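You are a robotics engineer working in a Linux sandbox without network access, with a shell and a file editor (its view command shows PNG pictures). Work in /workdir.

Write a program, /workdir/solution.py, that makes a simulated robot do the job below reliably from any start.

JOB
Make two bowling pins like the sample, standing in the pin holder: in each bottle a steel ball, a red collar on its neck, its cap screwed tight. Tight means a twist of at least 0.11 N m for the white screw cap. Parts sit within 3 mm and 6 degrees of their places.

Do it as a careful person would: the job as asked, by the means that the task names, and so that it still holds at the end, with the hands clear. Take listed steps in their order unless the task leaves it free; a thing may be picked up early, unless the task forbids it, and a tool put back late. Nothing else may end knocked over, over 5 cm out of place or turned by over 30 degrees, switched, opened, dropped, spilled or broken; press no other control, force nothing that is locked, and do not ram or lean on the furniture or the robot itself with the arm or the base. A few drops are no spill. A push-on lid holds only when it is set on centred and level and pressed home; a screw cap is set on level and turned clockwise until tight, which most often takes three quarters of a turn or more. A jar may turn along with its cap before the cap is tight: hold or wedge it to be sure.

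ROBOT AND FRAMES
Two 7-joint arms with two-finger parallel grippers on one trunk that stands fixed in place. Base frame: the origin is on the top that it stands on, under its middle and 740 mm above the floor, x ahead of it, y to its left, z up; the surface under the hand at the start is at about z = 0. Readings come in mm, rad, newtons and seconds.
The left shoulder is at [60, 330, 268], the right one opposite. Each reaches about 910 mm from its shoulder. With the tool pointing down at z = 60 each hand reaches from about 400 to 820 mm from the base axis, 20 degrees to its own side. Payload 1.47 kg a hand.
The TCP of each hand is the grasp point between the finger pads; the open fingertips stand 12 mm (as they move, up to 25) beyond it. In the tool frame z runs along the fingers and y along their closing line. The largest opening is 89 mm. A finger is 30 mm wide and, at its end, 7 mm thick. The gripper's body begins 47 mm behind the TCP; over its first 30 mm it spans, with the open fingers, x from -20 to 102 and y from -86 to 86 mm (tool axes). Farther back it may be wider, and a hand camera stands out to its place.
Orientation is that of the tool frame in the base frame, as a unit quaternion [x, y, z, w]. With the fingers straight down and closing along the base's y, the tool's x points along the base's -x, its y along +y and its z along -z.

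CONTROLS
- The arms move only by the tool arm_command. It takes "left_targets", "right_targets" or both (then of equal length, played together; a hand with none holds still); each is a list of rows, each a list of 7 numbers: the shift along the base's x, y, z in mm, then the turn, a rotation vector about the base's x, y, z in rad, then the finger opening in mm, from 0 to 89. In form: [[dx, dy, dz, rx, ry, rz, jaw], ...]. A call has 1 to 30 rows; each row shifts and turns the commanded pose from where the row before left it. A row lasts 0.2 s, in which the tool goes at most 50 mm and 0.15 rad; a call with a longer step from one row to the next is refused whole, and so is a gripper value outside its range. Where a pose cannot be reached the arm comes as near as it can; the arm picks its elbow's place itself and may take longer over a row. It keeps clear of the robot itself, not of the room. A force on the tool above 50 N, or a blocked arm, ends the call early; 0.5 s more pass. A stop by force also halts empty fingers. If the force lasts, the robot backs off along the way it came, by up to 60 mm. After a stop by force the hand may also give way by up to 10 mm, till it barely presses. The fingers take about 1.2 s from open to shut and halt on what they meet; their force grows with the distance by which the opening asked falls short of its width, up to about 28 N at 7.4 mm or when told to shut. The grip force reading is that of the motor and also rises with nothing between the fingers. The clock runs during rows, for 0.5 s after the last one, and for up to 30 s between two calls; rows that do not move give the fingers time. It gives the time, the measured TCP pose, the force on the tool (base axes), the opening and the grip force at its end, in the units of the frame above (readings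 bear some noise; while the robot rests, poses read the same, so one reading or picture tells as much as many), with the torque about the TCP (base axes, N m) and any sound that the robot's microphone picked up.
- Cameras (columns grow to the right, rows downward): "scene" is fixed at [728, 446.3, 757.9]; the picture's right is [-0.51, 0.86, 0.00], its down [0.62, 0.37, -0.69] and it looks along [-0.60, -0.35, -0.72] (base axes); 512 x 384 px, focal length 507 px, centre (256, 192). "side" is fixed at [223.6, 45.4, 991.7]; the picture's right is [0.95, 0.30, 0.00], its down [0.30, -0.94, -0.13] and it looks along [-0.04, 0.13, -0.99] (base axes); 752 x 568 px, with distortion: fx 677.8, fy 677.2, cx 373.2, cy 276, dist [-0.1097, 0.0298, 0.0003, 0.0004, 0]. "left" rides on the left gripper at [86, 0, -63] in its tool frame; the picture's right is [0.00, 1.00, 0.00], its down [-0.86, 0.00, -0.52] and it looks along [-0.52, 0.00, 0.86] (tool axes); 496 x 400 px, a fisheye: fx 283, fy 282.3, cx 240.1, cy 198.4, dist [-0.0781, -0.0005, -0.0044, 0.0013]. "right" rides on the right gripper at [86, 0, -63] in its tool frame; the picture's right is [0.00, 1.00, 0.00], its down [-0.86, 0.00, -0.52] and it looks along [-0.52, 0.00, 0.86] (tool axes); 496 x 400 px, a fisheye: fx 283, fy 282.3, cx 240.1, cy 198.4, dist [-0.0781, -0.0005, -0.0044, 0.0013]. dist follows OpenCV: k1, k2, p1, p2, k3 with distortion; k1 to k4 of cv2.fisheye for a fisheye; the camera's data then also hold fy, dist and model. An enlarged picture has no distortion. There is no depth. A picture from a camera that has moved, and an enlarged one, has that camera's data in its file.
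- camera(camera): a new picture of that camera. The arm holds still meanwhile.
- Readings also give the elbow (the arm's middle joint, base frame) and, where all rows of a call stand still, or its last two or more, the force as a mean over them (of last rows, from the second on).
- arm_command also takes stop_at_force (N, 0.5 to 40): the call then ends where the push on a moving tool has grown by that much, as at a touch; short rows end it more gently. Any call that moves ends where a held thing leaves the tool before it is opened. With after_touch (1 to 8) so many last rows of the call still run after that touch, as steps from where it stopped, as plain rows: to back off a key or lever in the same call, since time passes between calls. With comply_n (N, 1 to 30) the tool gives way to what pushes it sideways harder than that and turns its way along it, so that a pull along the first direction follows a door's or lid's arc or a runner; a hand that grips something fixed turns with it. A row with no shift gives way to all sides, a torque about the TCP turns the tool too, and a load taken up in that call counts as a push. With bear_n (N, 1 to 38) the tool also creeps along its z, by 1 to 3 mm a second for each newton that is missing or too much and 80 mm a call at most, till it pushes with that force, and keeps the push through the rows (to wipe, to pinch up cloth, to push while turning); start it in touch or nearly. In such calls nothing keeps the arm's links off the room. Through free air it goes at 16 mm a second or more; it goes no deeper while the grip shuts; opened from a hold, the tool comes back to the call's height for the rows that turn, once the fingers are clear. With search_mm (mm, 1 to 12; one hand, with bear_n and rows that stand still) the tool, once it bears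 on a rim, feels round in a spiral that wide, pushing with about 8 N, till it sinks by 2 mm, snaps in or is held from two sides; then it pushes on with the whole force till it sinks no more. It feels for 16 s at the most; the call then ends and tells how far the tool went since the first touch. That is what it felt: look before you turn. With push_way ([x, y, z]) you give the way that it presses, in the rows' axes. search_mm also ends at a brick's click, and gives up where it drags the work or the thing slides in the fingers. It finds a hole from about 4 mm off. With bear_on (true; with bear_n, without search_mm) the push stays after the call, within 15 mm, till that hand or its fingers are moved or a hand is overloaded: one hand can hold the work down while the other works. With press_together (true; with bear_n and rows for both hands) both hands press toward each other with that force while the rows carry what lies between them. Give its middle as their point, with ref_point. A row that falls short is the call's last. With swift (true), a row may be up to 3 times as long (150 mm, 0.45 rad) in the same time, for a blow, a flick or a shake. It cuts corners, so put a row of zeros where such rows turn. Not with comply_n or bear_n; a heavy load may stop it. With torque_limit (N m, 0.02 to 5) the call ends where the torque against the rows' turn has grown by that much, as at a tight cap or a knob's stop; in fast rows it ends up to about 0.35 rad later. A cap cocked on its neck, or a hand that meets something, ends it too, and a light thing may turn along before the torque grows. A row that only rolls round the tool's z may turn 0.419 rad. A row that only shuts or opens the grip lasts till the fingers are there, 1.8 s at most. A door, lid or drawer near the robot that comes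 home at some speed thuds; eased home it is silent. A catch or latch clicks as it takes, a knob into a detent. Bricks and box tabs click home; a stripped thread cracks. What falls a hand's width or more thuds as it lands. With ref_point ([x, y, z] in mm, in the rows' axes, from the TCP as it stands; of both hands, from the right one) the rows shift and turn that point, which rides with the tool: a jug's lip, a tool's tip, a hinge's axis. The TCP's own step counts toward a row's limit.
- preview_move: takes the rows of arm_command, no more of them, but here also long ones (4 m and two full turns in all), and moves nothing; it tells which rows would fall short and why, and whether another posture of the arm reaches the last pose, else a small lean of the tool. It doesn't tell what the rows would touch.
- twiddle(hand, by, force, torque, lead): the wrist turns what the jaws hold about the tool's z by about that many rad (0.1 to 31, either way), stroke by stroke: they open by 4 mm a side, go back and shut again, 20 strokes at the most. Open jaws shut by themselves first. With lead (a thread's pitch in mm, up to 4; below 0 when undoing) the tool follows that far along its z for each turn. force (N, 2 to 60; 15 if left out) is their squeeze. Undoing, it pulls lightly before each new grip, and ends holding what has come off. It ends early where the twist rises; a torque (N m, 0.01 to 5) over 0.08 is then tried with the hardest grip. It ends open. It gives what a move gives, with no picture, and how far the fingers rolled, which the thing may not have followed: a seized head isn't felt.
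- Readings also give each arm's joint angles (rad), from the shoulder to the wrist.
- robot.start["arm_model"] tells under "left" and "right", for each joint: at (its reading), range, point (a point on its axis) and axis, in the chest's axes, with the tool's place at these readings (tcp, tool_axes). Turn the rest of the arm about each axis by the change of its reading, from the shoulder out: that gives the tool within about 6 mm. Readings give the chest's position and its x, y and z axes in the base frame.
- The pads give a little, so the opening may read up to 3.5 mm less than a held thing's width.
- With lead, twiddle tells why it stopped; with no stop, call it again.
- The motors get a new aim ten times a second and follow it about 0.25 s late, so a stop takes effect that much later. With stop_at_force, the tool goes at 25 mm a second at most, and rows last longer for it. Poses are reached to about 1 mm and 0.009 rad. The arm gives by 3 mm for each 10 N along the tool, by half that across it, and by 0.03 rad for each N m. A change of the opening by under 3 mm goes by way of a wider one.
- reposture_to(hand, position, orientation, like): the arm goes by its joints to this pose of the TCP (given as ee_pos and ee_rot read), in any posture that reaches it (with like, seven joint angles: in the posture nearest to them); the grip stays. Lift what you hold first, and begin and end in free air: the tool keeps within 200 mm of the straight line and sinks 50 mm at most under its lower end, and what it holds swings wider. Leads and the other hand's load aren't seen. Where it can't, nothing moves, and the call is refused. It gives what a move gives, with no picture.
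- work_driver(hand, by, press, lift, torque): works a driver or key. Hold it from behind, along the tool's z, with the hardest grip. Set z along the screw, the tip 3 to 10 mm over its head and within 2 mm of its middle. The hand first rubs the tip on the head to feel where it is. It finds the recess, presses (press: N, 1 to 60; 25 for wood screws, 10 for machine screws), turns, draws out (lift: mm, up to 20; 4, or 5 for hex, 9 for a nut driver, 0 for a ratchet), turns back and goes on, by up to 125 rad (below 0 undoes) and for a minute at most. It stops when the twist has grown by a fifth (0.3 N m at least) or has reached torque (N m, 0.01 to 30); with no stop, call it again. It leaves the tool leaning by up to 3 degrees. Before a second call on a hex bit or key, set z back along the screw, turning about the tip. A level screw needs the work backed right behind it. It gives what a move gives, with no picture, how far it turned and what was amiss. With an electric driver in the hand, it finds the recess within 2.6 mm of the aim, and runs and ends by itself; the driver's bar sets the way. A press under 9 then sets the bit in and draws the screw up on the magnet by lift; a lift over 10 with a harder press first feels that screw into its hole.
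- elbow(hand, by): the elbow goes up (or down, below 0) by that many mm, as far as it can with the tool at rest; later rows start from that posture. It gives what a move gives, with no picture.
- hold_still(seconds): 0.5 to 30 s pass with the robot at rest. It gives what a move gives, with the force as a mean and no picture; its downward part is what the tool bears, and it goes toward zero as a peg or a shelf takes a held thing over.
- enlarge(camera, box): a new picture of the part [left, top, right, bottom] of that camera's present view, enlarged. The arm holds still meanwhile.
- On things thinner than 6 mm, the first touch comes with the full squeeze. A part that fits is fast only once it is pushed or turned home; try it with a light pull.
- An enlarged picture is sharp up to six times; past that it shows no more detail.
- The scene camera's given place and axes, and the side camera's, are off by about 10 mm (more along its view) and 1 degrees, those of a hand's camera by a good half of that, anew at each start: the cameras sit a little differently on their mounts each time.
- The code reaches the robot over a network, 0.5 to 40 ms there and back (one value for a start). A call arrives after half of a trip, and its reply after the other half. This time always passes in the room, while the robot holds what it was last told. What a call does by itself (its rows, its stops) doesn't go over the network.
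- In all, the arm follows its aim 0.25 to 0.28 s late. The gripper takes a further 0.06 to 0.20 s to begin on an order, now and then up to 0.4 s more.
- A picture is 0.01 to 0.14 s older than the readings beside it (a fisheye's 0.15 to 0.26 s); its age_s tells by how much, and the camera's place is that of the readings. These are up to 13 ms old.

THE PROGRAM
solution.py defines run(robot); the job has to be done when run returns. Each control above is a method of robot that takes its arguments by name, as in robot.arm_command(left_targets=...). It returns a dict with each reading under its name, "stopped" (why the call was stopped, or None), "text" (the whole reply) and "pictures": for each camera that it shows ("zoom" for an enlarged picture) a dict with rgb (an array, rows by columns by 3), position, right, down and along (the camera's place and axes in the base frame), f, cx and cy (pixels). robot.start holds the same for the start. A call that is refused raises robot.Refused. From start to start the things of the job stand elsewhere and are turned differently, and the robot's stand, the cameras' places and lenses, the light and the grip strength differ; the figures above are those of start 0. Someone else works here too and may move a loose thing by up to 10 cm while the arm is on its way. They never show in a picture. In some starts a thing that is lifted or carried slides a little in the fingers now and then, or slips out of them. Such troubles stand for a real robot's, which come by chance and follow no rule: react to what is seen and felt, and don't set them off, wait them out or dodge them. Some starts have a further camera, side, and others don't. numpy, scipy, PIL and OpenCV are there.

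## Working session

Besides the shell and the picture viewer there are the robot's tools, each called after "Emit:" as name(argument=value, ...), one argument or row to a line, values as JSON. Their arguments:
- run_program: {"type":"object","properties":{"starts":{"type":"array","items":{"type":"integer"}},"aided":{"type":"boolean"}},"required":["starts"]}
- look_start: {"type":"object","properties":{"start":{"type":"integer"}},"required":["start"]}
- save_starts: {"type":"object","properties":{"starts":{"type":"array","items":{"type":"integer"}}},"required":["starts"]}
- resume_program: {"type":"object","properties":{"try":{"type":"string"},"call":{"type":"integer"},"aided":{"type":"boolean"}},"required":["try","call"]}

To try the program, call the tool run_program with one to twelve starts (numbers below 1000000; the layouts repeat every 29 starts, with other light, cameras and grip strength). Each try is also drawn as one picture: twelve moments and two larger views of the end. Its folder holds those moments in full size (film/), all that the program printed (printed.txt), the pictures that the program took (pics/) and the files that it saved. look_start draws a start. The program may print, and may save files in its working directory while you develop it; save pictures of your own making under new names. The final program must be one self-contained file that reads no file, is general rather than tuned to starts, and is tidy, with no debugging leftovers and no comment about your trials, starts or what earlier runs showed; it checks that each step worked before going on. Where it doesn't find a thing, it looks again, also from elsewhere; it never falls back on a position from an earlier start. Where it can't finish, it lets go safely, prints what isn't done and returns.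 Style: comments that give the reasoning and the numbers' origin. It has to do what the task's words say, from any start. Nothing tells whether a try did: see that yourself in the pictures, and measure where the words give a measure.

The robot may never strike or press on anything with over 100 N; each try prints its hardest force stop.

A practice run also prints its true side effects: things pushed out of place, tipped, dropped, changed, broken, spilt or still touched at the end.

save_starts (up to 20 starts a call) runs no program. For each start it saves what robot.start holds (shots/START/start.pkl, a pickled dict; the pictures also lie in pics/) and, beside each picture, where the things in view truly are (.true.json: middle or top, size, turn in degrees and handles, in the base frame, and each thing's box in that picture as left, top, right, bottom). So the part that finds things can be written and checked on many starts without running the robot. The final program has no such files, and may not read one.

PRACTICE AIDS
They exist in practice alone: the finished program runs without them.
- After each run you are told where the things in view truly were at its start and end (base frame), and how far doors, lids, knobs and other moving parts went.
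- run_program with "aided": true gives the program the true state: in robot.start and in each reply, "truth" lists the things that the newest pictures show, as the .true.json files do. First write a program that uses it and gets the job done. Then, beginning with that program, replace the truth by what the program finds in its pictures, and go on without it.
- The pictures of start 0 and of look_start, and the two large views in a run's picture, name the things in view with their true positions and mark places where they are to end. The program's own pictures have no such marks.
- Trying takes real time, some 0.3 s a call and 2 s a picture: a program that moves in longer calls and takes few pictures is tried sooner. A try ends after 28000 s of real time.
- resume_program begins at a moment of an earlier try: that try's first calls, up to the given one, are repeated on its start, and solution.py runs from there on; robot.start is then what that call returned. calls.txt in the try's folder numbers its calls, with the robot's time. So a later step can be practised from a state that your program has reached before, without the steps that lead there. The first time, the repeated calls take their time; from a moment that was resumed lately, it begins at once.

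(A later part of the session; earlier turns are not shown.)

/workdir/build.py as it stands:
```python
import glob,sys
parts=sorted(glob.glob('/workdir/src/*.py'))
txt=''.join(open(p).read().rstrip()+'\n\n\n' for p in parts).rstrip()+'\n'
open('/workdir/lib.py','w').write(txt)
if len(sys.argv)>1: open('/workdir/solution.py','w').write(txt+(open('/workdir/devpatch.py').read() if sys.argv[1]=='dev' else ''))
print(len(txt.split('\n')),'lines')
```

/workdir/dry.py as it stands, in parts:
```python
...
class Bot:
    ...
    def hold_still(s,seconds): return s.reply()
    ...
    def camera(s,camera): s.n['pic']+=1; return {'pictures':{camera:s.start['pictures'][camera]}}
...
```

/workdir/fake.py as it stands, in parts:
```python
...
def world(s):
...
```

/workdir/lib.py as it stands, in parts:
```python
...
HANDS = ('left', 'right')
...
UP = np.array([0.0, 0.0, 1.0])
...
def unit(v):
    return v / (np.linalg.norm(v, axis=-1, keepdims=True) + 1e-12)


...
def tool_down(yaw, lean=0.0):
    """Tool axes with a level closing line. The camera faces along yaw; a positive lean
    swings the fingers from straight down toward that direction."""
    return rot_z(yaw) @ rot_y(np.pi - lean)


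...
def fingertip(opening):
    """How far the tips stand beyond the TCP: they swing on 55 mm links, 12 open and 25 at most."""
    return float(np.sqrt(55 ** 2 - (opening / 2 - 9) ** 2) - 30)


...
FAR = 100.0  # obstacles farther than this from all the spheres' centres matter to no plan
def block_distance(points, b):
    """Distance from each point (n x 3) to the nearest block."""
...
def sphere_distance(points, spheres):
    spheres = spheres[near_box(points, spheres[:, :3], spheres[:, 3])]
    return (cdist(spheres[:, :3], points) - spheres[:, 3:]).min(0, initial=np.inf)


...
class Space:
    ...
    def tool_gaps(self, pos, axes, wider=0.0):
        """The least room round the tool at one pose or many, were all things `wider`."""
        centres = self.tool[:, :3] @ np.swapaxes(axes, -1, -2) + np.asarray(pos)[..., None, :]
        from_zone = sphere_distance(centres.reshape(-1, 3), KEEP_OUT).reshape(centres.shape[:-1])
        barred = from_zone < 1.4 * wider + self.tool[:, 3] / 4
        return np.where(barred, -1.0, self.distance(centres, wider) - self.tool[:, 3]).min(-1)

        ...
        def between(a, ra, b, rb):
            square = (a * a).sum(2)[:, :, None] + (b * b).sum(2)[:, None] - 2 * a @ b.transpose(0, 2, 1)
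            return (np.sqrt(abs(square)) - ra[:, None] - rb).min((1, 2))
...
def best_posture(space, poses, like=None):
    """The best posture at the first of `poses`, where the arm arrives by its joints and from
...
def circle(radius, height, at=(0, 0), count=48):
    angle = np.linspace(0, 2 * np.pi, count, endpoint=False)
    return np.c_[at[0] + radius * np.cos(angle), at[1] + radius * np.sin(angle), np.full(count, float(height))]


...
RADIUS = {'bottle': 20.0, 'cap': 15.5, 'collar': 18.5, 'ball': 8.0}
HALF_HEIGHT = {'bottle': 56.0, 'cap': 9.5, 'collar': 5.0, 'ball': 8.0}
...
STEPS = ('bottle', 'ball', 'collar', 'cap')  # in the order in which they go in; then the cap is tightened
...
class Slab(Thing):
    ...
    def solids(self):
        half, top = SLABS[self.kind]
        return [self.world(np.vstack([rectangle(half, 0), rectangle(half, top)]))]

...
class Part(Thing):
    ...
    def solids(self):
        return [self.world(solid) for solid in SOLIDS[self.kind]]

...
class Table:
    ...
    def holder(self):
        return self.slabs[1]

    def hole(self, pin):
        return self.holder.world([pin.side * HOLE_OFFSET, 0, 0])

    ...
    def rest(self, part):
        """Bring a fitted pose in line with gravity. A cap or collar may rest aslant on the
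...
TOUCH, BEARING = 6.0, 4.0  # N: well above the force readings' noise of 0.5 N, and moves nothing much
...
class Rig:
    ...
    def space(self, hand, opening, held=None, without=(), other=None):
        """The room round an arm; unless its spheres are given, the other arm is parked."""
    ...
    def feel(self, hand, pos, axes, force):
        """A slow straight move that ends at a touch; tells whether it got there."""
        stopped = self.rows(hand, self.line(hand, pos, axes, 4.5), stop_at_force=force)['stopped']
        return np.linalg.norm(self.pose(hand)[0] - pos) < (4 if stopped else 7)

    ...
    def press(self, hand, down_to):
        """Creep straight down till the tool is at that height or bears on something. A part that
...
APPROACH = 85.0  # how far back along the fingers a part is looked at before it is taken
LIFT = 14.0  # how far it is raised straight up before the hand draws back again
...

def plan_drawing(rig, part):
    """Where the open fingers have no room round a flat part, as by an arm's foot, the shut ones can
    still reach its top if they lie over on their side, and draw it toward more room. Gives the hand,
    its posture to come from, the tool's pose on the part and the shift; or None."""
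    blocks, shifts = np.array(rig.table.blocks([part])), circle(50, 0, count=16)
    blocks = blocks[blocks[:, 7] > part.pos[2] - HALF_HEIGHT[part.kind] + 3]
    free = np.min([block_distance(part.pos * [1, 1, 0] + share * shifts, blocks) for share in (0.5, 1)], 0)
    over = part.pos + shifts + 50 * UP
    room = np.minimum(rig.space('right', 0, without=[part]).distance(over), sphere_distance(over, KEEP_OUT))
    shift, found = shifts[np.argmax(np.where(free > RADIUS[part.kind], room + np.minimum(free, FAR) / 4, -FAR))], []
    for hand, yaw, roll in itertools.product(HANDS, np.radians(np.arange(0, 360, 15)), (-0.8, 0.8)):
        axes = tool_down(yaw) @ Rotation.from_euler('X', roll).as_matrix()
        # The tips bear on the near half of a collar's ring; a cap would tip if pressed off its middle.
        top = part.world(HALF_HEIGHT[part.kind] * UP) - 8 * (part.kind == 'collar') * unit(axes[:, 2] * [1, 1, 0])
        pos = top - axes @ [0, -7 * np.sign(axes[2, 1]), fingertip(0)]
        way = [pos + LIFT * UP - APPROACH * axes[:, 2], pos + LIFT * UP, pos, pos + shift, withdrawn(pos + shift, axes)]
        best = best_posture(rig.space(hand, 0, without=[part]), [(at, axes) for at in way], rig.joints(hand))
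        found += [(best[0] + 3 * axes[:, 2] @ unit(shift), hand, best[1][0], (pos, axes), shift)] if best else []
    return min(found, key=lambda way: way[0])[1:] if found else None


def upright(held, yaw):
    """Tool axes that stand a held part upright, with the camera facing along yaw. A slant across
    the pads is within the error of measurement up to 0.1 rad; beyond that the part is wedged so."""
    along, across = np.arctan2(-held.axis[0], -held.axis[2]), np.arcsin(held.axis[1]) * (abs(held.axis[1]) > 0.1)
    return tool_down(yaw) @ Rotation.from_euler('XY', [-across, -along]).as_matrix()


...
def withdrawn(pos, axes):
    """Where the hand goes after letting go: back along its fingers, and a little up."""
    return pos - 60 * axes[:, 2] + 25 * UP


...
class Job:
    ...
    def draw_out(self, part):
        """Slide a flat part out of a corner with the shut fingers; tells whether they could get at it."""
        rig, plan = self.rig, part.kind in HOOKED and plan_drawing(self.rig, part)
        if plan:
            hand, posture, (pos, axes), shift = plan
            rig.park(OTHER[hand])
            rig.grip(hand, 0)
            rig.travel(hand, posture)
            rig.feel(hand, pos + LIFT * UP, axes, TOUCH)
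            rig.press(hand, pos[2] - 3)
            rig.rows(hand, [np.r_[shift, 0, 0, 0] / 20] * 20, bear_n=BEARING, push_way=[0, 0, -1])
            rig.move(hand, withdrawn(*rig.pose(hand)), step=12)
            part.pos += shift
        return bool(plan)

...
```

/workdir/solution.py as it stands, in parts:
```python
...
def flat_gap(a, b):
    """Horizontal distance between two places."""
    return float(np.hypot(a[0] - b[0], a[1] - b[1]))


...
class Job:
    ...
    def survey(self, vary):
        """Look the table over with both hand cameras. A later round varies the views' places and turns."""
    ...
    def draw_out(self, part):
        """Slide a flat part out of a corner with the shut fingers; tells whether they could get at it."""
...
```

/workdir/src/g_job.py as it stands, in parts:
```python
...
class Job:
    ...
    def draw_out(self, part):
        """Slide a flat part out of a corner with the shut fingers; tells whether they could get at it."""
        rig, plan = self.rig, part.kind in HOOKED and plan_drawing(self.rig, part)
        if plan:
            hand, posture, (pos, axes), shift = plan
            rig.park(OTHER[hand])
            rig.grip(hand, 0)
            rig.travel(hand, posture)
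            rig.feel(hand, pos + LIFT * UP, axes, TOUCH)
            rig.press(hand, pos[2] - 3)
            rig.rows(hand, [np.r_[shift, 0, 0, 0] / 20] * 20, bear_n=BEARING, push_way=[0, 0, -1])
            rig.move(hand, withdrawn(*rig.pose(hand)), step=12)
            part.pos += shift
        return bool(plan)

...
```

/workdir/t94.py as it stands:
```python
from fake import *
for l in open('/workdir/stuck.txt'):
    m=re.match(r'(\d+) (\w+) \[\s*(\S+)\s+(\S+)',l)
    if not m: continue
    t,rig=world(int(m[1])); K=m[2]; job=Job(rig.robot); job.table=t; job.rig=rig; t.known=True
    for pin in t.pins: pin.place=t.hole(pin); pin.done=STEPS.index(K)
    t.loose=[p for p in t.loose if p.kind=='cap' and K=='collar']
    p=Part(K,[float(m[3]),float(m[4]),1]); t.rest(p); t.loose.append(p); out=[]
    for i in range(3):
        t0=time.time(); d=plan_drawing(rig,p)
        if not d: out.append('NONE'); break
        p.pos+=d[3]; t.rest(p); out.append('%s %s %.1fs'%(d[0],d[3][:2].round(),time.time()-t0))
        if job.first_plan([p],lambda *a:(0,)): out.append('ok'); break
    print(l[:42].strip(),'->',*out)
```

```bash
cd /workdir && sed -n '/found/,$p' runs/080_start87021/log.txt | grep -v " fit " | cut -c1-170 | head -60
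```

```text
  32  324 #23  found [('cap', [435.0, 150.0, 10.0], 0), ('cap', [370.0, 385.0, 16.0], 0), ('col', [201.0, 388.0, 9.0], 14), ('col', [117.0, 275.0, 5.0], 0)] [1, 1] [269.4
  32  324 #23 advance pin-1:1
  32  324 #23 is_home pin-1:1 ball
  34  333 #24       rep l 0  [316.9, 144.4, 173.8] F [0.1, 0.7, 1.0] Tz 0.01 0.0 w 29.8 q7 -2.361  
  35  333 #25 advance pin1:1
  35  333 #25 is_home pin1:1 ball
  36  335 #26       rep l 0  [317.1, 229.1, 173.5] F [0.6, -0.4, -0.5] Tz -0.01 0.01 w 29.8 q7 -2.562  
  37  335 #27 advance pin-1:2
  38  335 #27 take right lean 30 open 57 cost 1.4 collar [201. 388.   9.]
  40  340 #28       rep l 0  [423.2, 636.3, 286.4] F [0.0, 0.9, 0.2] Tz -0.02 -0.04 w 29.8 q7 -2.527  
  40  342 #29       arm r 1  [417.0, -383.9, 330.3] F [-0.04, 0.13, 0.09] Tz -0.02 0.0 w 57.2 q7 2.597  
  41  346 #30       rep r 0  [221.2, 373.8, 114.9] F [0.2, -0.1, 0.5] Tz 0.01 0.03 w 57.2 q7 1.475  
  43  348 #33       arm r 3  [208.4, 379.7, 82.2] F [0.5, 0.2, -0.5] Tz 0.01 0.01 w 57.2 q7 1.471  
  44  351 #34       arm r 13 {'stop_at_force': 6.0} [195.6, 389.6, 34.2] F [0.1, 0.4, 0.6] Tz 0.01 0.04 w 57.2 q7 1.478  
  44  352 #35       arm r 2  [196.2, 388.1, 34.0] F [0.1, 0.3, 0.0] Tz -0.03 0.03 w 57.2 q7 1.475  
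  45  353 #36       arm r 1  [196.2, 388.2, 34.1] F [0.05, 0.12, 0.0] Tz 0.01 -0.01 w 36.8 q7 1.475  
  46  355 #37       arm r 5 {'stop_at_force': 15} [197.7, 386.2, 47.4] F [-0.5, -0.1, -1.2] Tz 0.01 0.02 w 36.8 q7 1.477  
  47  356 #38       arm r 4  [216.5, 374.6, 115.5] F [-0.1, -0.7, -0.7] Tz 0.01 0.02 w 36.8 q7 1.477  
  47  356 #38 fit_in right pin-1:2 
  48  359 #39       rep r 0  [270.7, 119.0, 255.9] F [-0.4, -0.2, 0.1] Tz 0.03 0.03 w 36.8 q7 0.08  
  49  360 #40       rep r 0  [270.5, 118.7, 186.1] F [0.2, -0.7, -0.4] Tz -0.02 -0.01 w 36.8 q7 0.077  
  50  360 #41 hook right pin-1:2 
  50  361 #42       arm r 4  [263.4, 107.1, 165.3] F [-1.0, -0.7, -0.3] Tz 0.0 0.0 w 36.8 q7 0.087  
  51  362 #43       arm r 2  [264.4, 107.7, 160.9] F [-0.5, -0.6, 0.3] Tz -0.01 0.0 w 36.8 q7 0.086  
  51  363 #44       arm r 2  [263.1, 107.3, 160.7] F [0.8, -0.9, -1.1] Tz 0.01 0.01 w 36.8 q7 0.087  
  52  364 #45       arm r 2  [264.5, 107.6, 160.8] F [-0.4, -0.1, -0.4] Tz -0.01 -0.01 w 36.8 q7 0.086  
  52  365 #46       arm r 2  [263.8, 106.4, 161.0] F [0.3, 0.4, 0.4] Tz 0.0 -0.01 w 36.8 q7 0.086  
  52  366 #47       arm r 2  [263.6, 107.3, 159.7] F [0.0, 0.5, 0.1] Tz 0.03 -0.01 w 36.8 q7 0.087  
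  53  367 #48       arm r 3 {'stop_at_force': 6.0} [263.6, 108.2, 153.4] F [0.6, -0.6, 0.7] Tz -0.03 -0.04 w 36.8 q7 0.089  
  53  368 #49       arm r 2 {'stop_at_force': 6.0} [266.4, 110.8, 154.5] F [0.6, 0.1, -0.4] Tz 0.02 -0.01 w 36.8 q7 0.086  
  54  369 #50       arm r 4 {'stop_at_force': 6.0} [272.0, 120.9, 151.0] F [0.2, 0.2, -0.7] Tz -0.02 -0.03 w 36.8 q7 0.059  
  55  370 #51       arm r 2 {'stop_at_force': 6.0} [270.6, 118.1, 148.2] F [0.2, 0.0, -0.3] Tz -0.02 0.0 w 36.8 q7 0.059  
  56  372 #52       arm r 8 {'bear_n': 4.0} [271.0, 118.5, 134.3] F [0.12, -0.07, -0.03] Tz -0.01 0.0 w 36.8 q7 0.058  
  57  375 #53       arm r 8 {'bear_n': 4.0} [270.2, 119.0, 126.5] F [-0.12, 0.13, 1.83] Tz 0.02 0.01 w 36.8 q7 0.058  
  57  376 #54       arm r 1  [270.2, 119.0, 126.6] F [-0.04, 0.08, 0.33] Tz -0.02 0.02 w 50.6 q7 0.059  
  58  378 #55       arm r 5  [280.9, 133.1, 157.9] F [-0.7, -0.6, 0.0] Tz -0.01 0.01 w 50.6 q7 0.059  
  58  379 #56       arm r 3  [283.1, 144.7, 202.6] F [-0.2, -0.1, 0.2] Tz 0.02 -0.01 w 50.6 q7 0.072  
  58  379 #56 is_home pin-1:2 collar right
  59  379 #57 advance pin1:2
  63  384 #58       arm r 1  [283.0, 144.3, 203.2] F [-0.19, 0.0, -0.08] Tz -0.02 0.0 w 0.0 q7 0.072  
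  64  387 #59       rep r 0  [157.8, 203.7, 175.1] F [-0.5, -1.0, 0.2] Tz 0.03 -0.01 w 0.0 q7 2.824  
  65  388 #60       rep r 0  [157.9, 204.3, 105.3] F [-0.9, 0.1, -1.1] Tz -0.01 0.0 w 0.0 q7 2.557  
  66  393 #61       arm r 20 {'stop_at_force': 6.0} [127.6, 256.6, 46.4] F [0.3, -0.6, 0.3] Tz -0.03 0.01 w 0.0 q7 2.421  
  67  395 #62       arm r 8 {'bear_n': 4.0} [127.5, 256.9, 32.4] F [0.08, 0.03, -0.16] Tz -0.01 -0.02 w 0.0 q7 2.354  
  68  397 #63       arm r 8 {'bear_n': 4.0} [127.5, 258.1, 30.7] F [-0.14, -0.36, 3.05] Tz 0.01 -0.04 w 0.0 q7 2.356  
  69  399 #64       arm r 8 {'bear_n': 4.0} [127.5, 258.1, 30.7] F [-0.51, -0.33, 3.9] Tz -0.03 -0.01 w 0.0 q7 2.356  
  71  404 #65       arm r 20 {'bear_n': 4.0} [147.3, 212.0, 30.4] F [0.4, 0.4, 4.8] Tz 0.01 -0.03 w 0.0 q7 2.244  
  72  406 #66       arm r 8  [169.4, 173.6, 95.5] F [0.0, 0.4, 0.6] Tz -0.02 0.02 w 0.0 q7 2.489  
  72  406 #66 take right lean 15 open 57 cost 0.7 collar [136. 228.   5.]
  73  408 #67       arm r 1  [169.3, 173.8, 95.3] F [0.07, 0.34, -0.18] Tz 0.02 0.0 w 57.0 q7 2.489  
  74  410 #68       rep r 0  [143.5, 206.7, 110.5] F [-0.3, 0.9, -0.3] Tz 0.0 0.02 w 57.0 q7 2.443  
  75  412 #71       arm r 3  [139.0, 218.8, 77.3] F [0.4, -0.8, -0.1] Tz -0.05 0.01 w 57.0 q7 2.452  
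  76  415 #72       arm r 13 {'stop_at_force': 6.0} [135.7, 229.7, 26.6] F [-0.3, 1.0, -0.1] Tz -0.03 -0.03 w 57.0 q7 2.423  
  76  416 #73       arm r 2  [135.6, 230.1, 28.7] F [-1.2, -1.1, 0.3] Tz 0.01 0.02 w 57.0 q7 2.426  
  77  417 #74       arm r 1  [134.9, 230.4, 28.6] F [0.15, 0.18, 0.25] Tz -0.01 -0.02 w 35.2 q7 2.426  
  77  419 #75       arm r 5 {'stop_at_force': 15} [135.1, 230.5, 42.0] F [0.3, -0.2, -0.2] Tz 0.0 0.02 w 35.2 q7 2.436  
  77  419 #76 END
```

```bash
cd /workdir && cat > t95.py <<'EOF'
from fake import *
for s,K,x,y in ((16,'collar',145,331),(24,'collar',137,326),(27,'cap',142,343),(12,'collar',158,332),(13,'cap',146,8),(27,'cap',19,398),(16,'collar',122,364)):
    t,rig=world(s); t.known=True
    for pin in t.pins: pin.place=t.hole(pin); pin.done=STEPS.index(K)
    t.loose=[p for p in t.loose if p.kind=='cap' and K=='collar']
    part=Part(K,[x,y,1]); t.rest(part); t.loose.append(part); print(s,K,x,y,t.holder.pos)
    for roll in (0.3,0.5,0.65,0.8):
      for off in (8,13) if K=='collar' else (0,5):
        res={}
        for hand in HANDS:
            sp=rig.space(hand,0,without=[part]); c=np.zeros(4,int)
            for yaw,sg in itertools.product(np.radians(np.arange(0,360,15)),(-1,1)):
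                axes=tool_down(yaw)@Rotation.from_euler('X',sg*roll).as_matrix()
                top=part.world(HALF_HEIGHT[K]*UP)-off*unit(axes[:,2]*[1,1,0]); pos=top-axes@[0,-7*np.sign(axes[2,1]),fingertip(0)]
                if sp.tool_gaps(pos,axes)<0: continue
                c[0]+=1
                if sp.tool_gaps(pos+8*UP,axes)<0: continue
                c[1]+=1
                c[2]+=bool(best_posture(sp,[(a,axes) for a in (pos+LIFT*UP-APPROACH*axes[:,2],pos)]))
                c[3]+=bool(best_posture(sp,[(a,axes) for a in (pos+60*UP-APPROACH*axes[:,2],pos+30*UP-APPROACH/2*axes[:,2],pos)]))
            res[hand[0]]=c.tolist()
        print('   ',roll,off,res)
EOF
python3 t95.py
```

```text
16 collar 145 331 [270. 210.   0.]
    0.3 8 {'l': [0, 0, 0, 0], 'r': [0, 0, 0, 0]}
    0.3 13 {'l': [0, 0, 0, 0], 'r': [0, 0, 0, 0]}
    0.5 8 {'l': [0, 0, 0, 0], 'r': [0, 0, 0, 0]}
    0.5 13 {'l': [0, 0, 0, 0], 'r': [0, 0, 0, 0]}
    0.65 8 {'l': [12, 8, 2, 2], 'r': [12, 8, 1, 2]}
    0.65 13 {'l': [15, 12, 5, 6], 'r': [15, 12, 3, 4]}
    0.8 8 {'l': [13, 8, 2, 3], 'r': [13, 8, 0, 2]}
    0.8 13 {'l': [12, 10, 4, 4], 'r': [12, 10, 1, 1]}
24 collar 137 326 [220. 110.   0.]
    0.3 8 {'l': [0, 0, 0, 0], 'r': [0, 0, 0, 0]}
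    0.3 13 {'l': [0, 0, 0, 0], 'r': [0, 0, 0, 0]}
    0.5 8 {'l': [0, 0, 0, 0], 'r': [0, 0, 0, 0]}
    0.5 13 {'l': [0, 0, 0, 0], 'r': [0, 0, 0, 0]}
    0.65 8 {'l': [0, 0, 0, 0], 'r': [0, 0, 0, 0]}
    0.65 13 {'l': [8, 8, 0, 0], 'r': [8, 8, 4, 4]}
    0.8 8 {'l': [12, 6, 0, 0], 'r': [12, 6, 2, 2]}
    0.8 13 {'l': [14, 12, 2, 2], 'r': [14, 12, 5, 6]}
27 cap 142 343 [270. 260.   0.]
    0.3 0 {'l': [0, 0, 0, 0], 'r': [0, 0, 0, 0]}
    0.3 5 {'l': [0, 0, 0, 0], 'r': [0, 0, 0, 0]}
    0.5 0 {'l': [0, 0, 0, 0], 'r': [0, 0, 0, 0]}
    0.5 5 {'l': [0, 0, 0, 0], 'r': [0, 0, 0, 0]}
    0.65 0 {'l': [0, 0, 0, 0], 'r': [0, 0, 0, 0]}
    0.65 5 {'l': [0, 0, 0, 0], 'r': [0, 0, 0, 0]}
    0.8 0 {'l': [0, 0, 0, 0], 'r': [0, 0, 0, 0]}
    0.8 5 {'l': [1, 0, 0, 0], 'r': [1, 0, 0, 0]}
12 collar 158 332 [220. 310.   0.]
    0.3 8 {'l': [0, 0, 0, 0], 'r': [0, 0, 0, 0]}
    0.3 13 {'l': [0, 0, 0, 0], 'r': [0, 0, 0, 0]}
    0.5 8 {'l': [1, 1, 0, 0], 'r': [1, 0, 0, 0]}
    0.5 13 {'l': [1, 1, 0, 0], 'r': [1, 1, 0, 0]}
    0.65 8 {'l': [3, 3, 2, 2], 'r': [3, 3, 0, 0]}
    0.65 13 {'l': [3, 3, 2, 2], 'r': [3, 3, 0, 0]}
    0.8 8 {'l': [4, 4, 3, 4], 'r': [4, 4, 0, 0]}
    0.8 13 {'l': [5, 5, 3, 4], 'r': [5, 5, 0, 0]}
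13 cap 146 8 [220. 210.   0.]
    0.3 0 {'l': [10, 10, 10, 10], 'r': [10, 10, 10, 9]}
    0.3 5 {'l': [15, 15, 15, 15], 'r': [15, 15, 15, 15]}
    0.5 0 {'l': [11, 11, 5, 7], 'r': [11, 11, 7, 9]}
    0.5 5 {'l': [10, 10, 4, 7], 'r': [10, 10, 7, 9]}
    0.65 0 {'l': [11, 11, 3, 3], 'r': [11, 11, 5, 8]}
    0.65 5 {'l': [14, 14, 4, 5], 'r': [14, 14, 6, 10]}
    0.8 0 {'l': [13, 13, 3, 3], 'r': [13, 13, 3, 3]}
    0.8 5 {'l': [11, 11, 3, 3], 'r': [11, 11, 3, 1]}
27 cap 19 398 [270. 260.   0.]
    0.3 0 {'l': [0, 0, 0, 0], 'r': [0, 0, 0, 0]}
    0.3 5 {'l': [0, 0, 0, 0], 'r': [0, 0, 0, 0]}
    0.5 0 {'l': [0, 0, 0, 0], 'r': [0, 0, 0, 0]}
    0.5 5 {'l': [0, 0, 0, 0], 'r': [0, 0, 0, 0]}
    0.65 0 {'l': [0, 0, 0, 0], 'r': [0, 0, 0, 0]}
    0.65 5 {'l': [16, 10, 0, 0], 'r': [14, 10, 0, 0]}
    0.8 0 {'l': [8, 4, 0, 0], 'r': [8, 4, 0, 0]}
    0.8 5 {'l': [14, 12, 0, 0], 'r': [14, 12, 0, 0]}
16 collar 122 364 [270. 210.   0.]
    0.3 8 {'l': [0, 0, 0, 0], 'r': [0, 0, 0, 0]}
    0.3 13 {'l': [0, 0, 0, 0], 'r': [0, 0, 0, 0]}
    0.5 8 {'l': [0, 0, 0, 0], 'r': [0, 0, 0, 0]}
    0.5 13 {'l': [0, 0, 0, 0], 'r': [0, 0, 0, 0]}
    0.65 8 {'l': [0, 0, 0, 0], 'r': [0, 0, 0, 0]}
    0.65 13 {'l': [0, 0, 0, 0], 'r': [0, 0, 0, 0]}
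    0.8 8 {'l': [2, 0, 0, 0], 'r': [2, 0, 0, 0]}
    0.8 13 {'l': [10, 2, 0, 0], 'r': [10, 2, 0, 0]}
```

```bash
cd /workdir && cat > /tmp/e.py <<'EOF'
import sys; sys.path.insert(0,'/workdir'); from ed import *
between('f_plan.py','def plan_drawing(rig, part):','def upright(held, yaw):','''def plan_drawing(rig, part):
    """Where the open fingers have no room round a flat part, as by an arm's foot, the shut ones may
    still reach its top if they lie over sideways, and draw it toward more room. Gives the hand,
    its posture to come from, the tool's pose on the part and the shift; or None."""
    spaces = {hand: rig.space(hand, 0, without=[part]) for hand in HANDS}
    blocks, shifts, found = spaces['right'].blocks, circle(50, 0, count=16), []
    higher = blocks[blocks[:, 7] > part.pos[2] - HALF_HEIGHT[part.kind] + 3]
    free = np.min([block_distance(part.pos * [1, 1, 0] + share * shifts, higher) for share in (0.5, 1)], 0)
    over = part.pos + shifts + 30 * UP
    room = np.minimum(np.minimum(free, sphere_distance(over, spaces['right'].spheres)), FAR)
    best_shifts = [i for i in np.argsort(-room)[:6] if free[i] > RADIUS[part.kind]]
    for yaw, roll in itertools.product(np.radians(np.arange(0, 360, 15)), (-0.8, -0.65, -0.4, 0.4, 0.65, 0.8)):
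        axes = tool_down(yaw) @ Rotation.from_euler('X', roll).as_matrix()
        # The tips' lower edge bears as far short of the middle as the part allows without tipping.
        top = part.world(HALF_HEIGHT[part.kind] * UP) - {'collar': 12, 'cap': 4}[part.kind] * unit(axes[:, 2] * [1, 1, 0])
        pos = top - axes @ [0, -7 * np.sign(axes[2, 1]), fingertip(0)]
        for (hand, space), i in itertools.product(spaces.items(), best_shifts):
            way = np.array([withdrawn(pos, axes), pos + 4 * UP, pos, pos + shifts[i], withdrawn(pos + shifts[i], axes)])
            best = space.tool_gaps(way, axes).min() > 0 and best_posture(space, [(at, axes) for at in way])
            found += [(best[0] - room[i] / 5, hand, best[1][0], (pos, axes), shifts[i])] if best else []
    return min(found, key=lambda way: way[0])[1:] if found else None


''')
sub('g_job.py','''            rig.feel(hand, pos + LIFT * UP, axes, TOUCH)
            rig.press(hand, pos[2] - 3)''','''            rig.feel(hand, pos + 4 * UP, axes, TOUCH)
            rig.press(hand, pos[2] - 3)''')
EOF
python3 /tmp/e.py; python3 build.py; grep -c "def upright" lib.py; python3 t94.py
```

```text
1945 lines
1
0 cap [242.   5.  16.] foot 373 post 242 c -> right [-35.  35.] 2.8s ok
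2 cap [252.   6.  16.] foot 377 post 252 c -> right [-35.  35.] 2.6s ok
4 collar [117. 295.   5.] foot 67 post 317 -> NONE
12 collar [ 65. 393.   5.] foot 63 post 39 -> NONE
12 collar [ 42. 398.   5.] foot 71 post 40 -> NONE
12 collar [150. 332.   9.] foot 91 post 36 -> NONE
12 collar [158. 332.  11.] foot 98 post 36 -> left [-19.  46.] 0.5s left [-19.  46.] 0.9s ok
16 collar [144. 285.   5.] foot 95 post 31 -> right [ -0. -50.] 1.9s ok
16 collar [122. 364.   5.] foot 70 post 38 -> NONE
16 collar [145. 331.   5.] foot 85 post 36 -> left [19. 46.] 1.1s ok
24 collar [137. 326.   5.] foot 77 post 35 -> right [ 0. 50.] 0.6s left [19. 46.] 1.6s ok
24 cap [ 66. 247.  10.] foot 83 post 256 c -> right [ -0. -50.] 2.5s ok
24 cap [ 88. 275.  10.] foot 62 post 289 c -> NONE
26 collar [142. 273.   5.] foot 100 post 3 -> left [ -0. -50.] 3.2s ok
28 cap [116. 398.  10.] foot 88 post 415 c -> left [-19.  46.] 1.0s ok
28 cap [ 36. 414.  10.] foot 87 post 415 c -> left [-19.  46.] 1.8s ok
28 cap [ 81. 396.  10.] foot 69 post 404 c -> NONE
28 cap [ 45. 388.  10.] foot 60 post 391 c -> NONE
5 collar [ 88. 256.   5.] foot 79 post 271 -> left [ 19. -46.] 2.8s ok
13 cap [146.   8.  10.] foot 333 post 146 -> right [-50.   0.] 1.3s ok
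19 collar [ 24. 272.   5.] foot 68 post 27 -> NONE
21 collar [136. 340.   5.] foot 76 post 36 -> right [19. 46.] 1.0s ok
25 collar [149. 321.   9.] foot 89 post 35 -> left [46. 19.] 2.2s ok
25 collar [ 65. 267.   5.] foot 64 post 27 -> NONE
25 collar [ 37. 269.   5.] foot 65 post 27 -> NONE
27 cap [142. 343.  10.] foot 83 post 372 c -> NONE
27 cap [ 19. 398.  10.] foot 80 post 399 c -> NONE
```

```bash
cd /workdir && awk 'length>120{print FILENAME": "FNR}' src/*.py; python3 build.py dev && cat >> solution.py <<'EOF'

def run(robot):
    class P:
        def __getattr__(s, n): return getattr(robot, n)
    p = P(); st = dict(robot.hold_still(seconds=0.5)); st['pictures'] = {h: robot.camera(camera=h)['pictures'][h] for h in HANDS}; p.start = st
    job = Job(p); job.survey(0); rig = job.rig
    for part in list(job.table.loose) + job.table.loose[:2]:
        a = part.pos.copy(); ok = job.draw_out(part)
        T = [t for h in HANDS for t in robot.camera(camera=h)['truth'] if part.kind in t['name']]
        t = min(T, key=lambda t: flat_gap(t['centre'], part.pos))
        print(part.kind, ok, a.round(), part.pos.round(), t['centre'], t['tilt'])
EOF
```

```text
src/f_plan.py: 125
1945 lines
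```

Emit:
resume_program(
  try="077_start87021",
  call=169,
  aided=true,
)

```text
start 87021: the program ran to its end; ended at 490 s after 82 calls; force stops 0; side effects: pin lid1 on the floor; picture: runs/081_start87021/film.png
truly, at the start (base frame, mm): empty white bottle middle [486.0, 23.0, 19.0], turned 93.0 degrees; steel ball middle [179.0, 169.0, 8.0], turned -160.0 degrees; red collar middle [169.0, 301.0, 5.0], turned 8.0 degrees; empty white bottle middle [369.0, 187.0, 62.0], turned -90.0 degrees; steel ball middle [319.0, 408.0, 14.0], turned 31.0 degrees; red collar middle [201.0, 389.0, 9.0], turned 72.0 degrees; white screw cap middle [435.0, 150.0, 10.0], turned -154.0 degrees; white screw cap middle [370.0, 386.0, 16.0], turned -154.0 degrees; pin work board middle [310.0, 160.0, 73.0], turned 90.0 degrees; red t-shirt middle [348.0, 580.0, 22.0]; pin holder middle [270.0, 160.0, 15.0], turned 90.0 degrees; green long-sleeved shirt middle [319.0, -251.0, 26.0]; folded t-shirt middle [89.0, 550.0, 31.0], turned 91.0 degrees; folded t-shirt middle [90.0, 558.0, 10.0], turned 89.0 degrees
truly, at the end (base frame, mm): empty white bottle middle [270.0, 117.0, 68.0], turned -151.0 degrees; red collar middle [136.0, 234.0, 5.0], turned 1.0 degrees; empty white bottle middle [270.0, 204.0, 68.0], turned -91.0 degrees; red collar middle [215.0, 413.0, 9.0], turned 63.0 degrees; white screw cap middle [1561.0, 605.0, -730.0], turned 118.0 degrees; white screw cap middle [375.0, 383.0, 16.0], turned -156.0 degrees; red t-shirt middle [348.0, 580.0, 22.0]; pin holder middle [270.0, 160.0, 15.0], turned 90.0 degrees; pin work board middle [310.0, 160.0, 73.0], turned 90.0 degrees; green long-sleeved shirt middle [319.0, -251.0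, 26.0]; folded t-shirt middle [89.0, 550.0, 31.0], turned 91.0 degrees; folded t-shirt middle [90.0, 558.0, 10.0], turned 89.0 degrees
cap True [435. 150.  10.] [485. 150.  10.] [479.0, 149.0, 10.0] 0
cap True [370. 385.  16.] [324. 404.  16.] [330.0, 403.0, 16.0] 0
collar True [201. 388.   9.] [236. 424.   9.] [214.0, 413.0, 9.0] 13
collar True [117. 274.   5.] [136. 228.   5.] [136.0, 234.0, 5.0] 0
cap True [485. 150.  10.] [535. 150.  10.] [330.0, 403.0, 16.0] 0
cap True [324. 404.  16.] [370. 385.  16.] [375.0, 383.0, 16.0] 0
```

```bash
cd /workdir && cat > /tmp/e.py <<'EOF'
import sys; sys.path.insert(0,'/workdir'); from ed import *
sub('f_plan.py','''    over = part.pos + shifts + 30 * UP
    room = np.minimum(np.minimum(free, sphere_distance(over, spaces['right'].spheres)), FAR)
    best_shifts = [i for i in np.argsort(-room)[:6] if free[i] > RADIUS[part.kind]]
''','''    room = np.minimum(np.minimum(free, sphere_distance(part.pos + shifts + 30 * UP, spaces['right'].spheres)), FAR)
    room[part.pos[0] + shifts[:, 0] > rig.table.slabs[0].solids()[0][:, 0].max()] = 0  # past the board the table ends
    best_shifts = [i for i in np.argsort(-room)[:6] if room[i] > RADIUS[part.kind]]
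    short = {'collar': 12, 'cap': 4}[part.kind]  # the tips can bear this far short of the middle without tipping it
''')
sub('f_plan.py','''        # The tips' lower edge bears as far short of the middle as the part allows without tipping.
        top = part.world(HALF_HEIGHT[part.kind] * UP) - {'collar': 12, 'cap': 4}[part.kind] * unit(axes[:, 2] * [1, 1, 0])
''','''        top = part.world(HALF_HEIGHT[part.kind] * UP) - short * unit(axes[:, 2] * [1, 1, 0])
''')
sub('g_job.py','''            part.pos += shift
''','''            part.pos += 0.9 * shift  # it lags a little behind the fingers
''')
EOF
python3 /tmp/e.py; python3 build.py dev; awk 'length>120{print FILENAME": "FNR}' src/*.py; python3 t94.py | grep -c ok
```

```text
1945 lines
14
```

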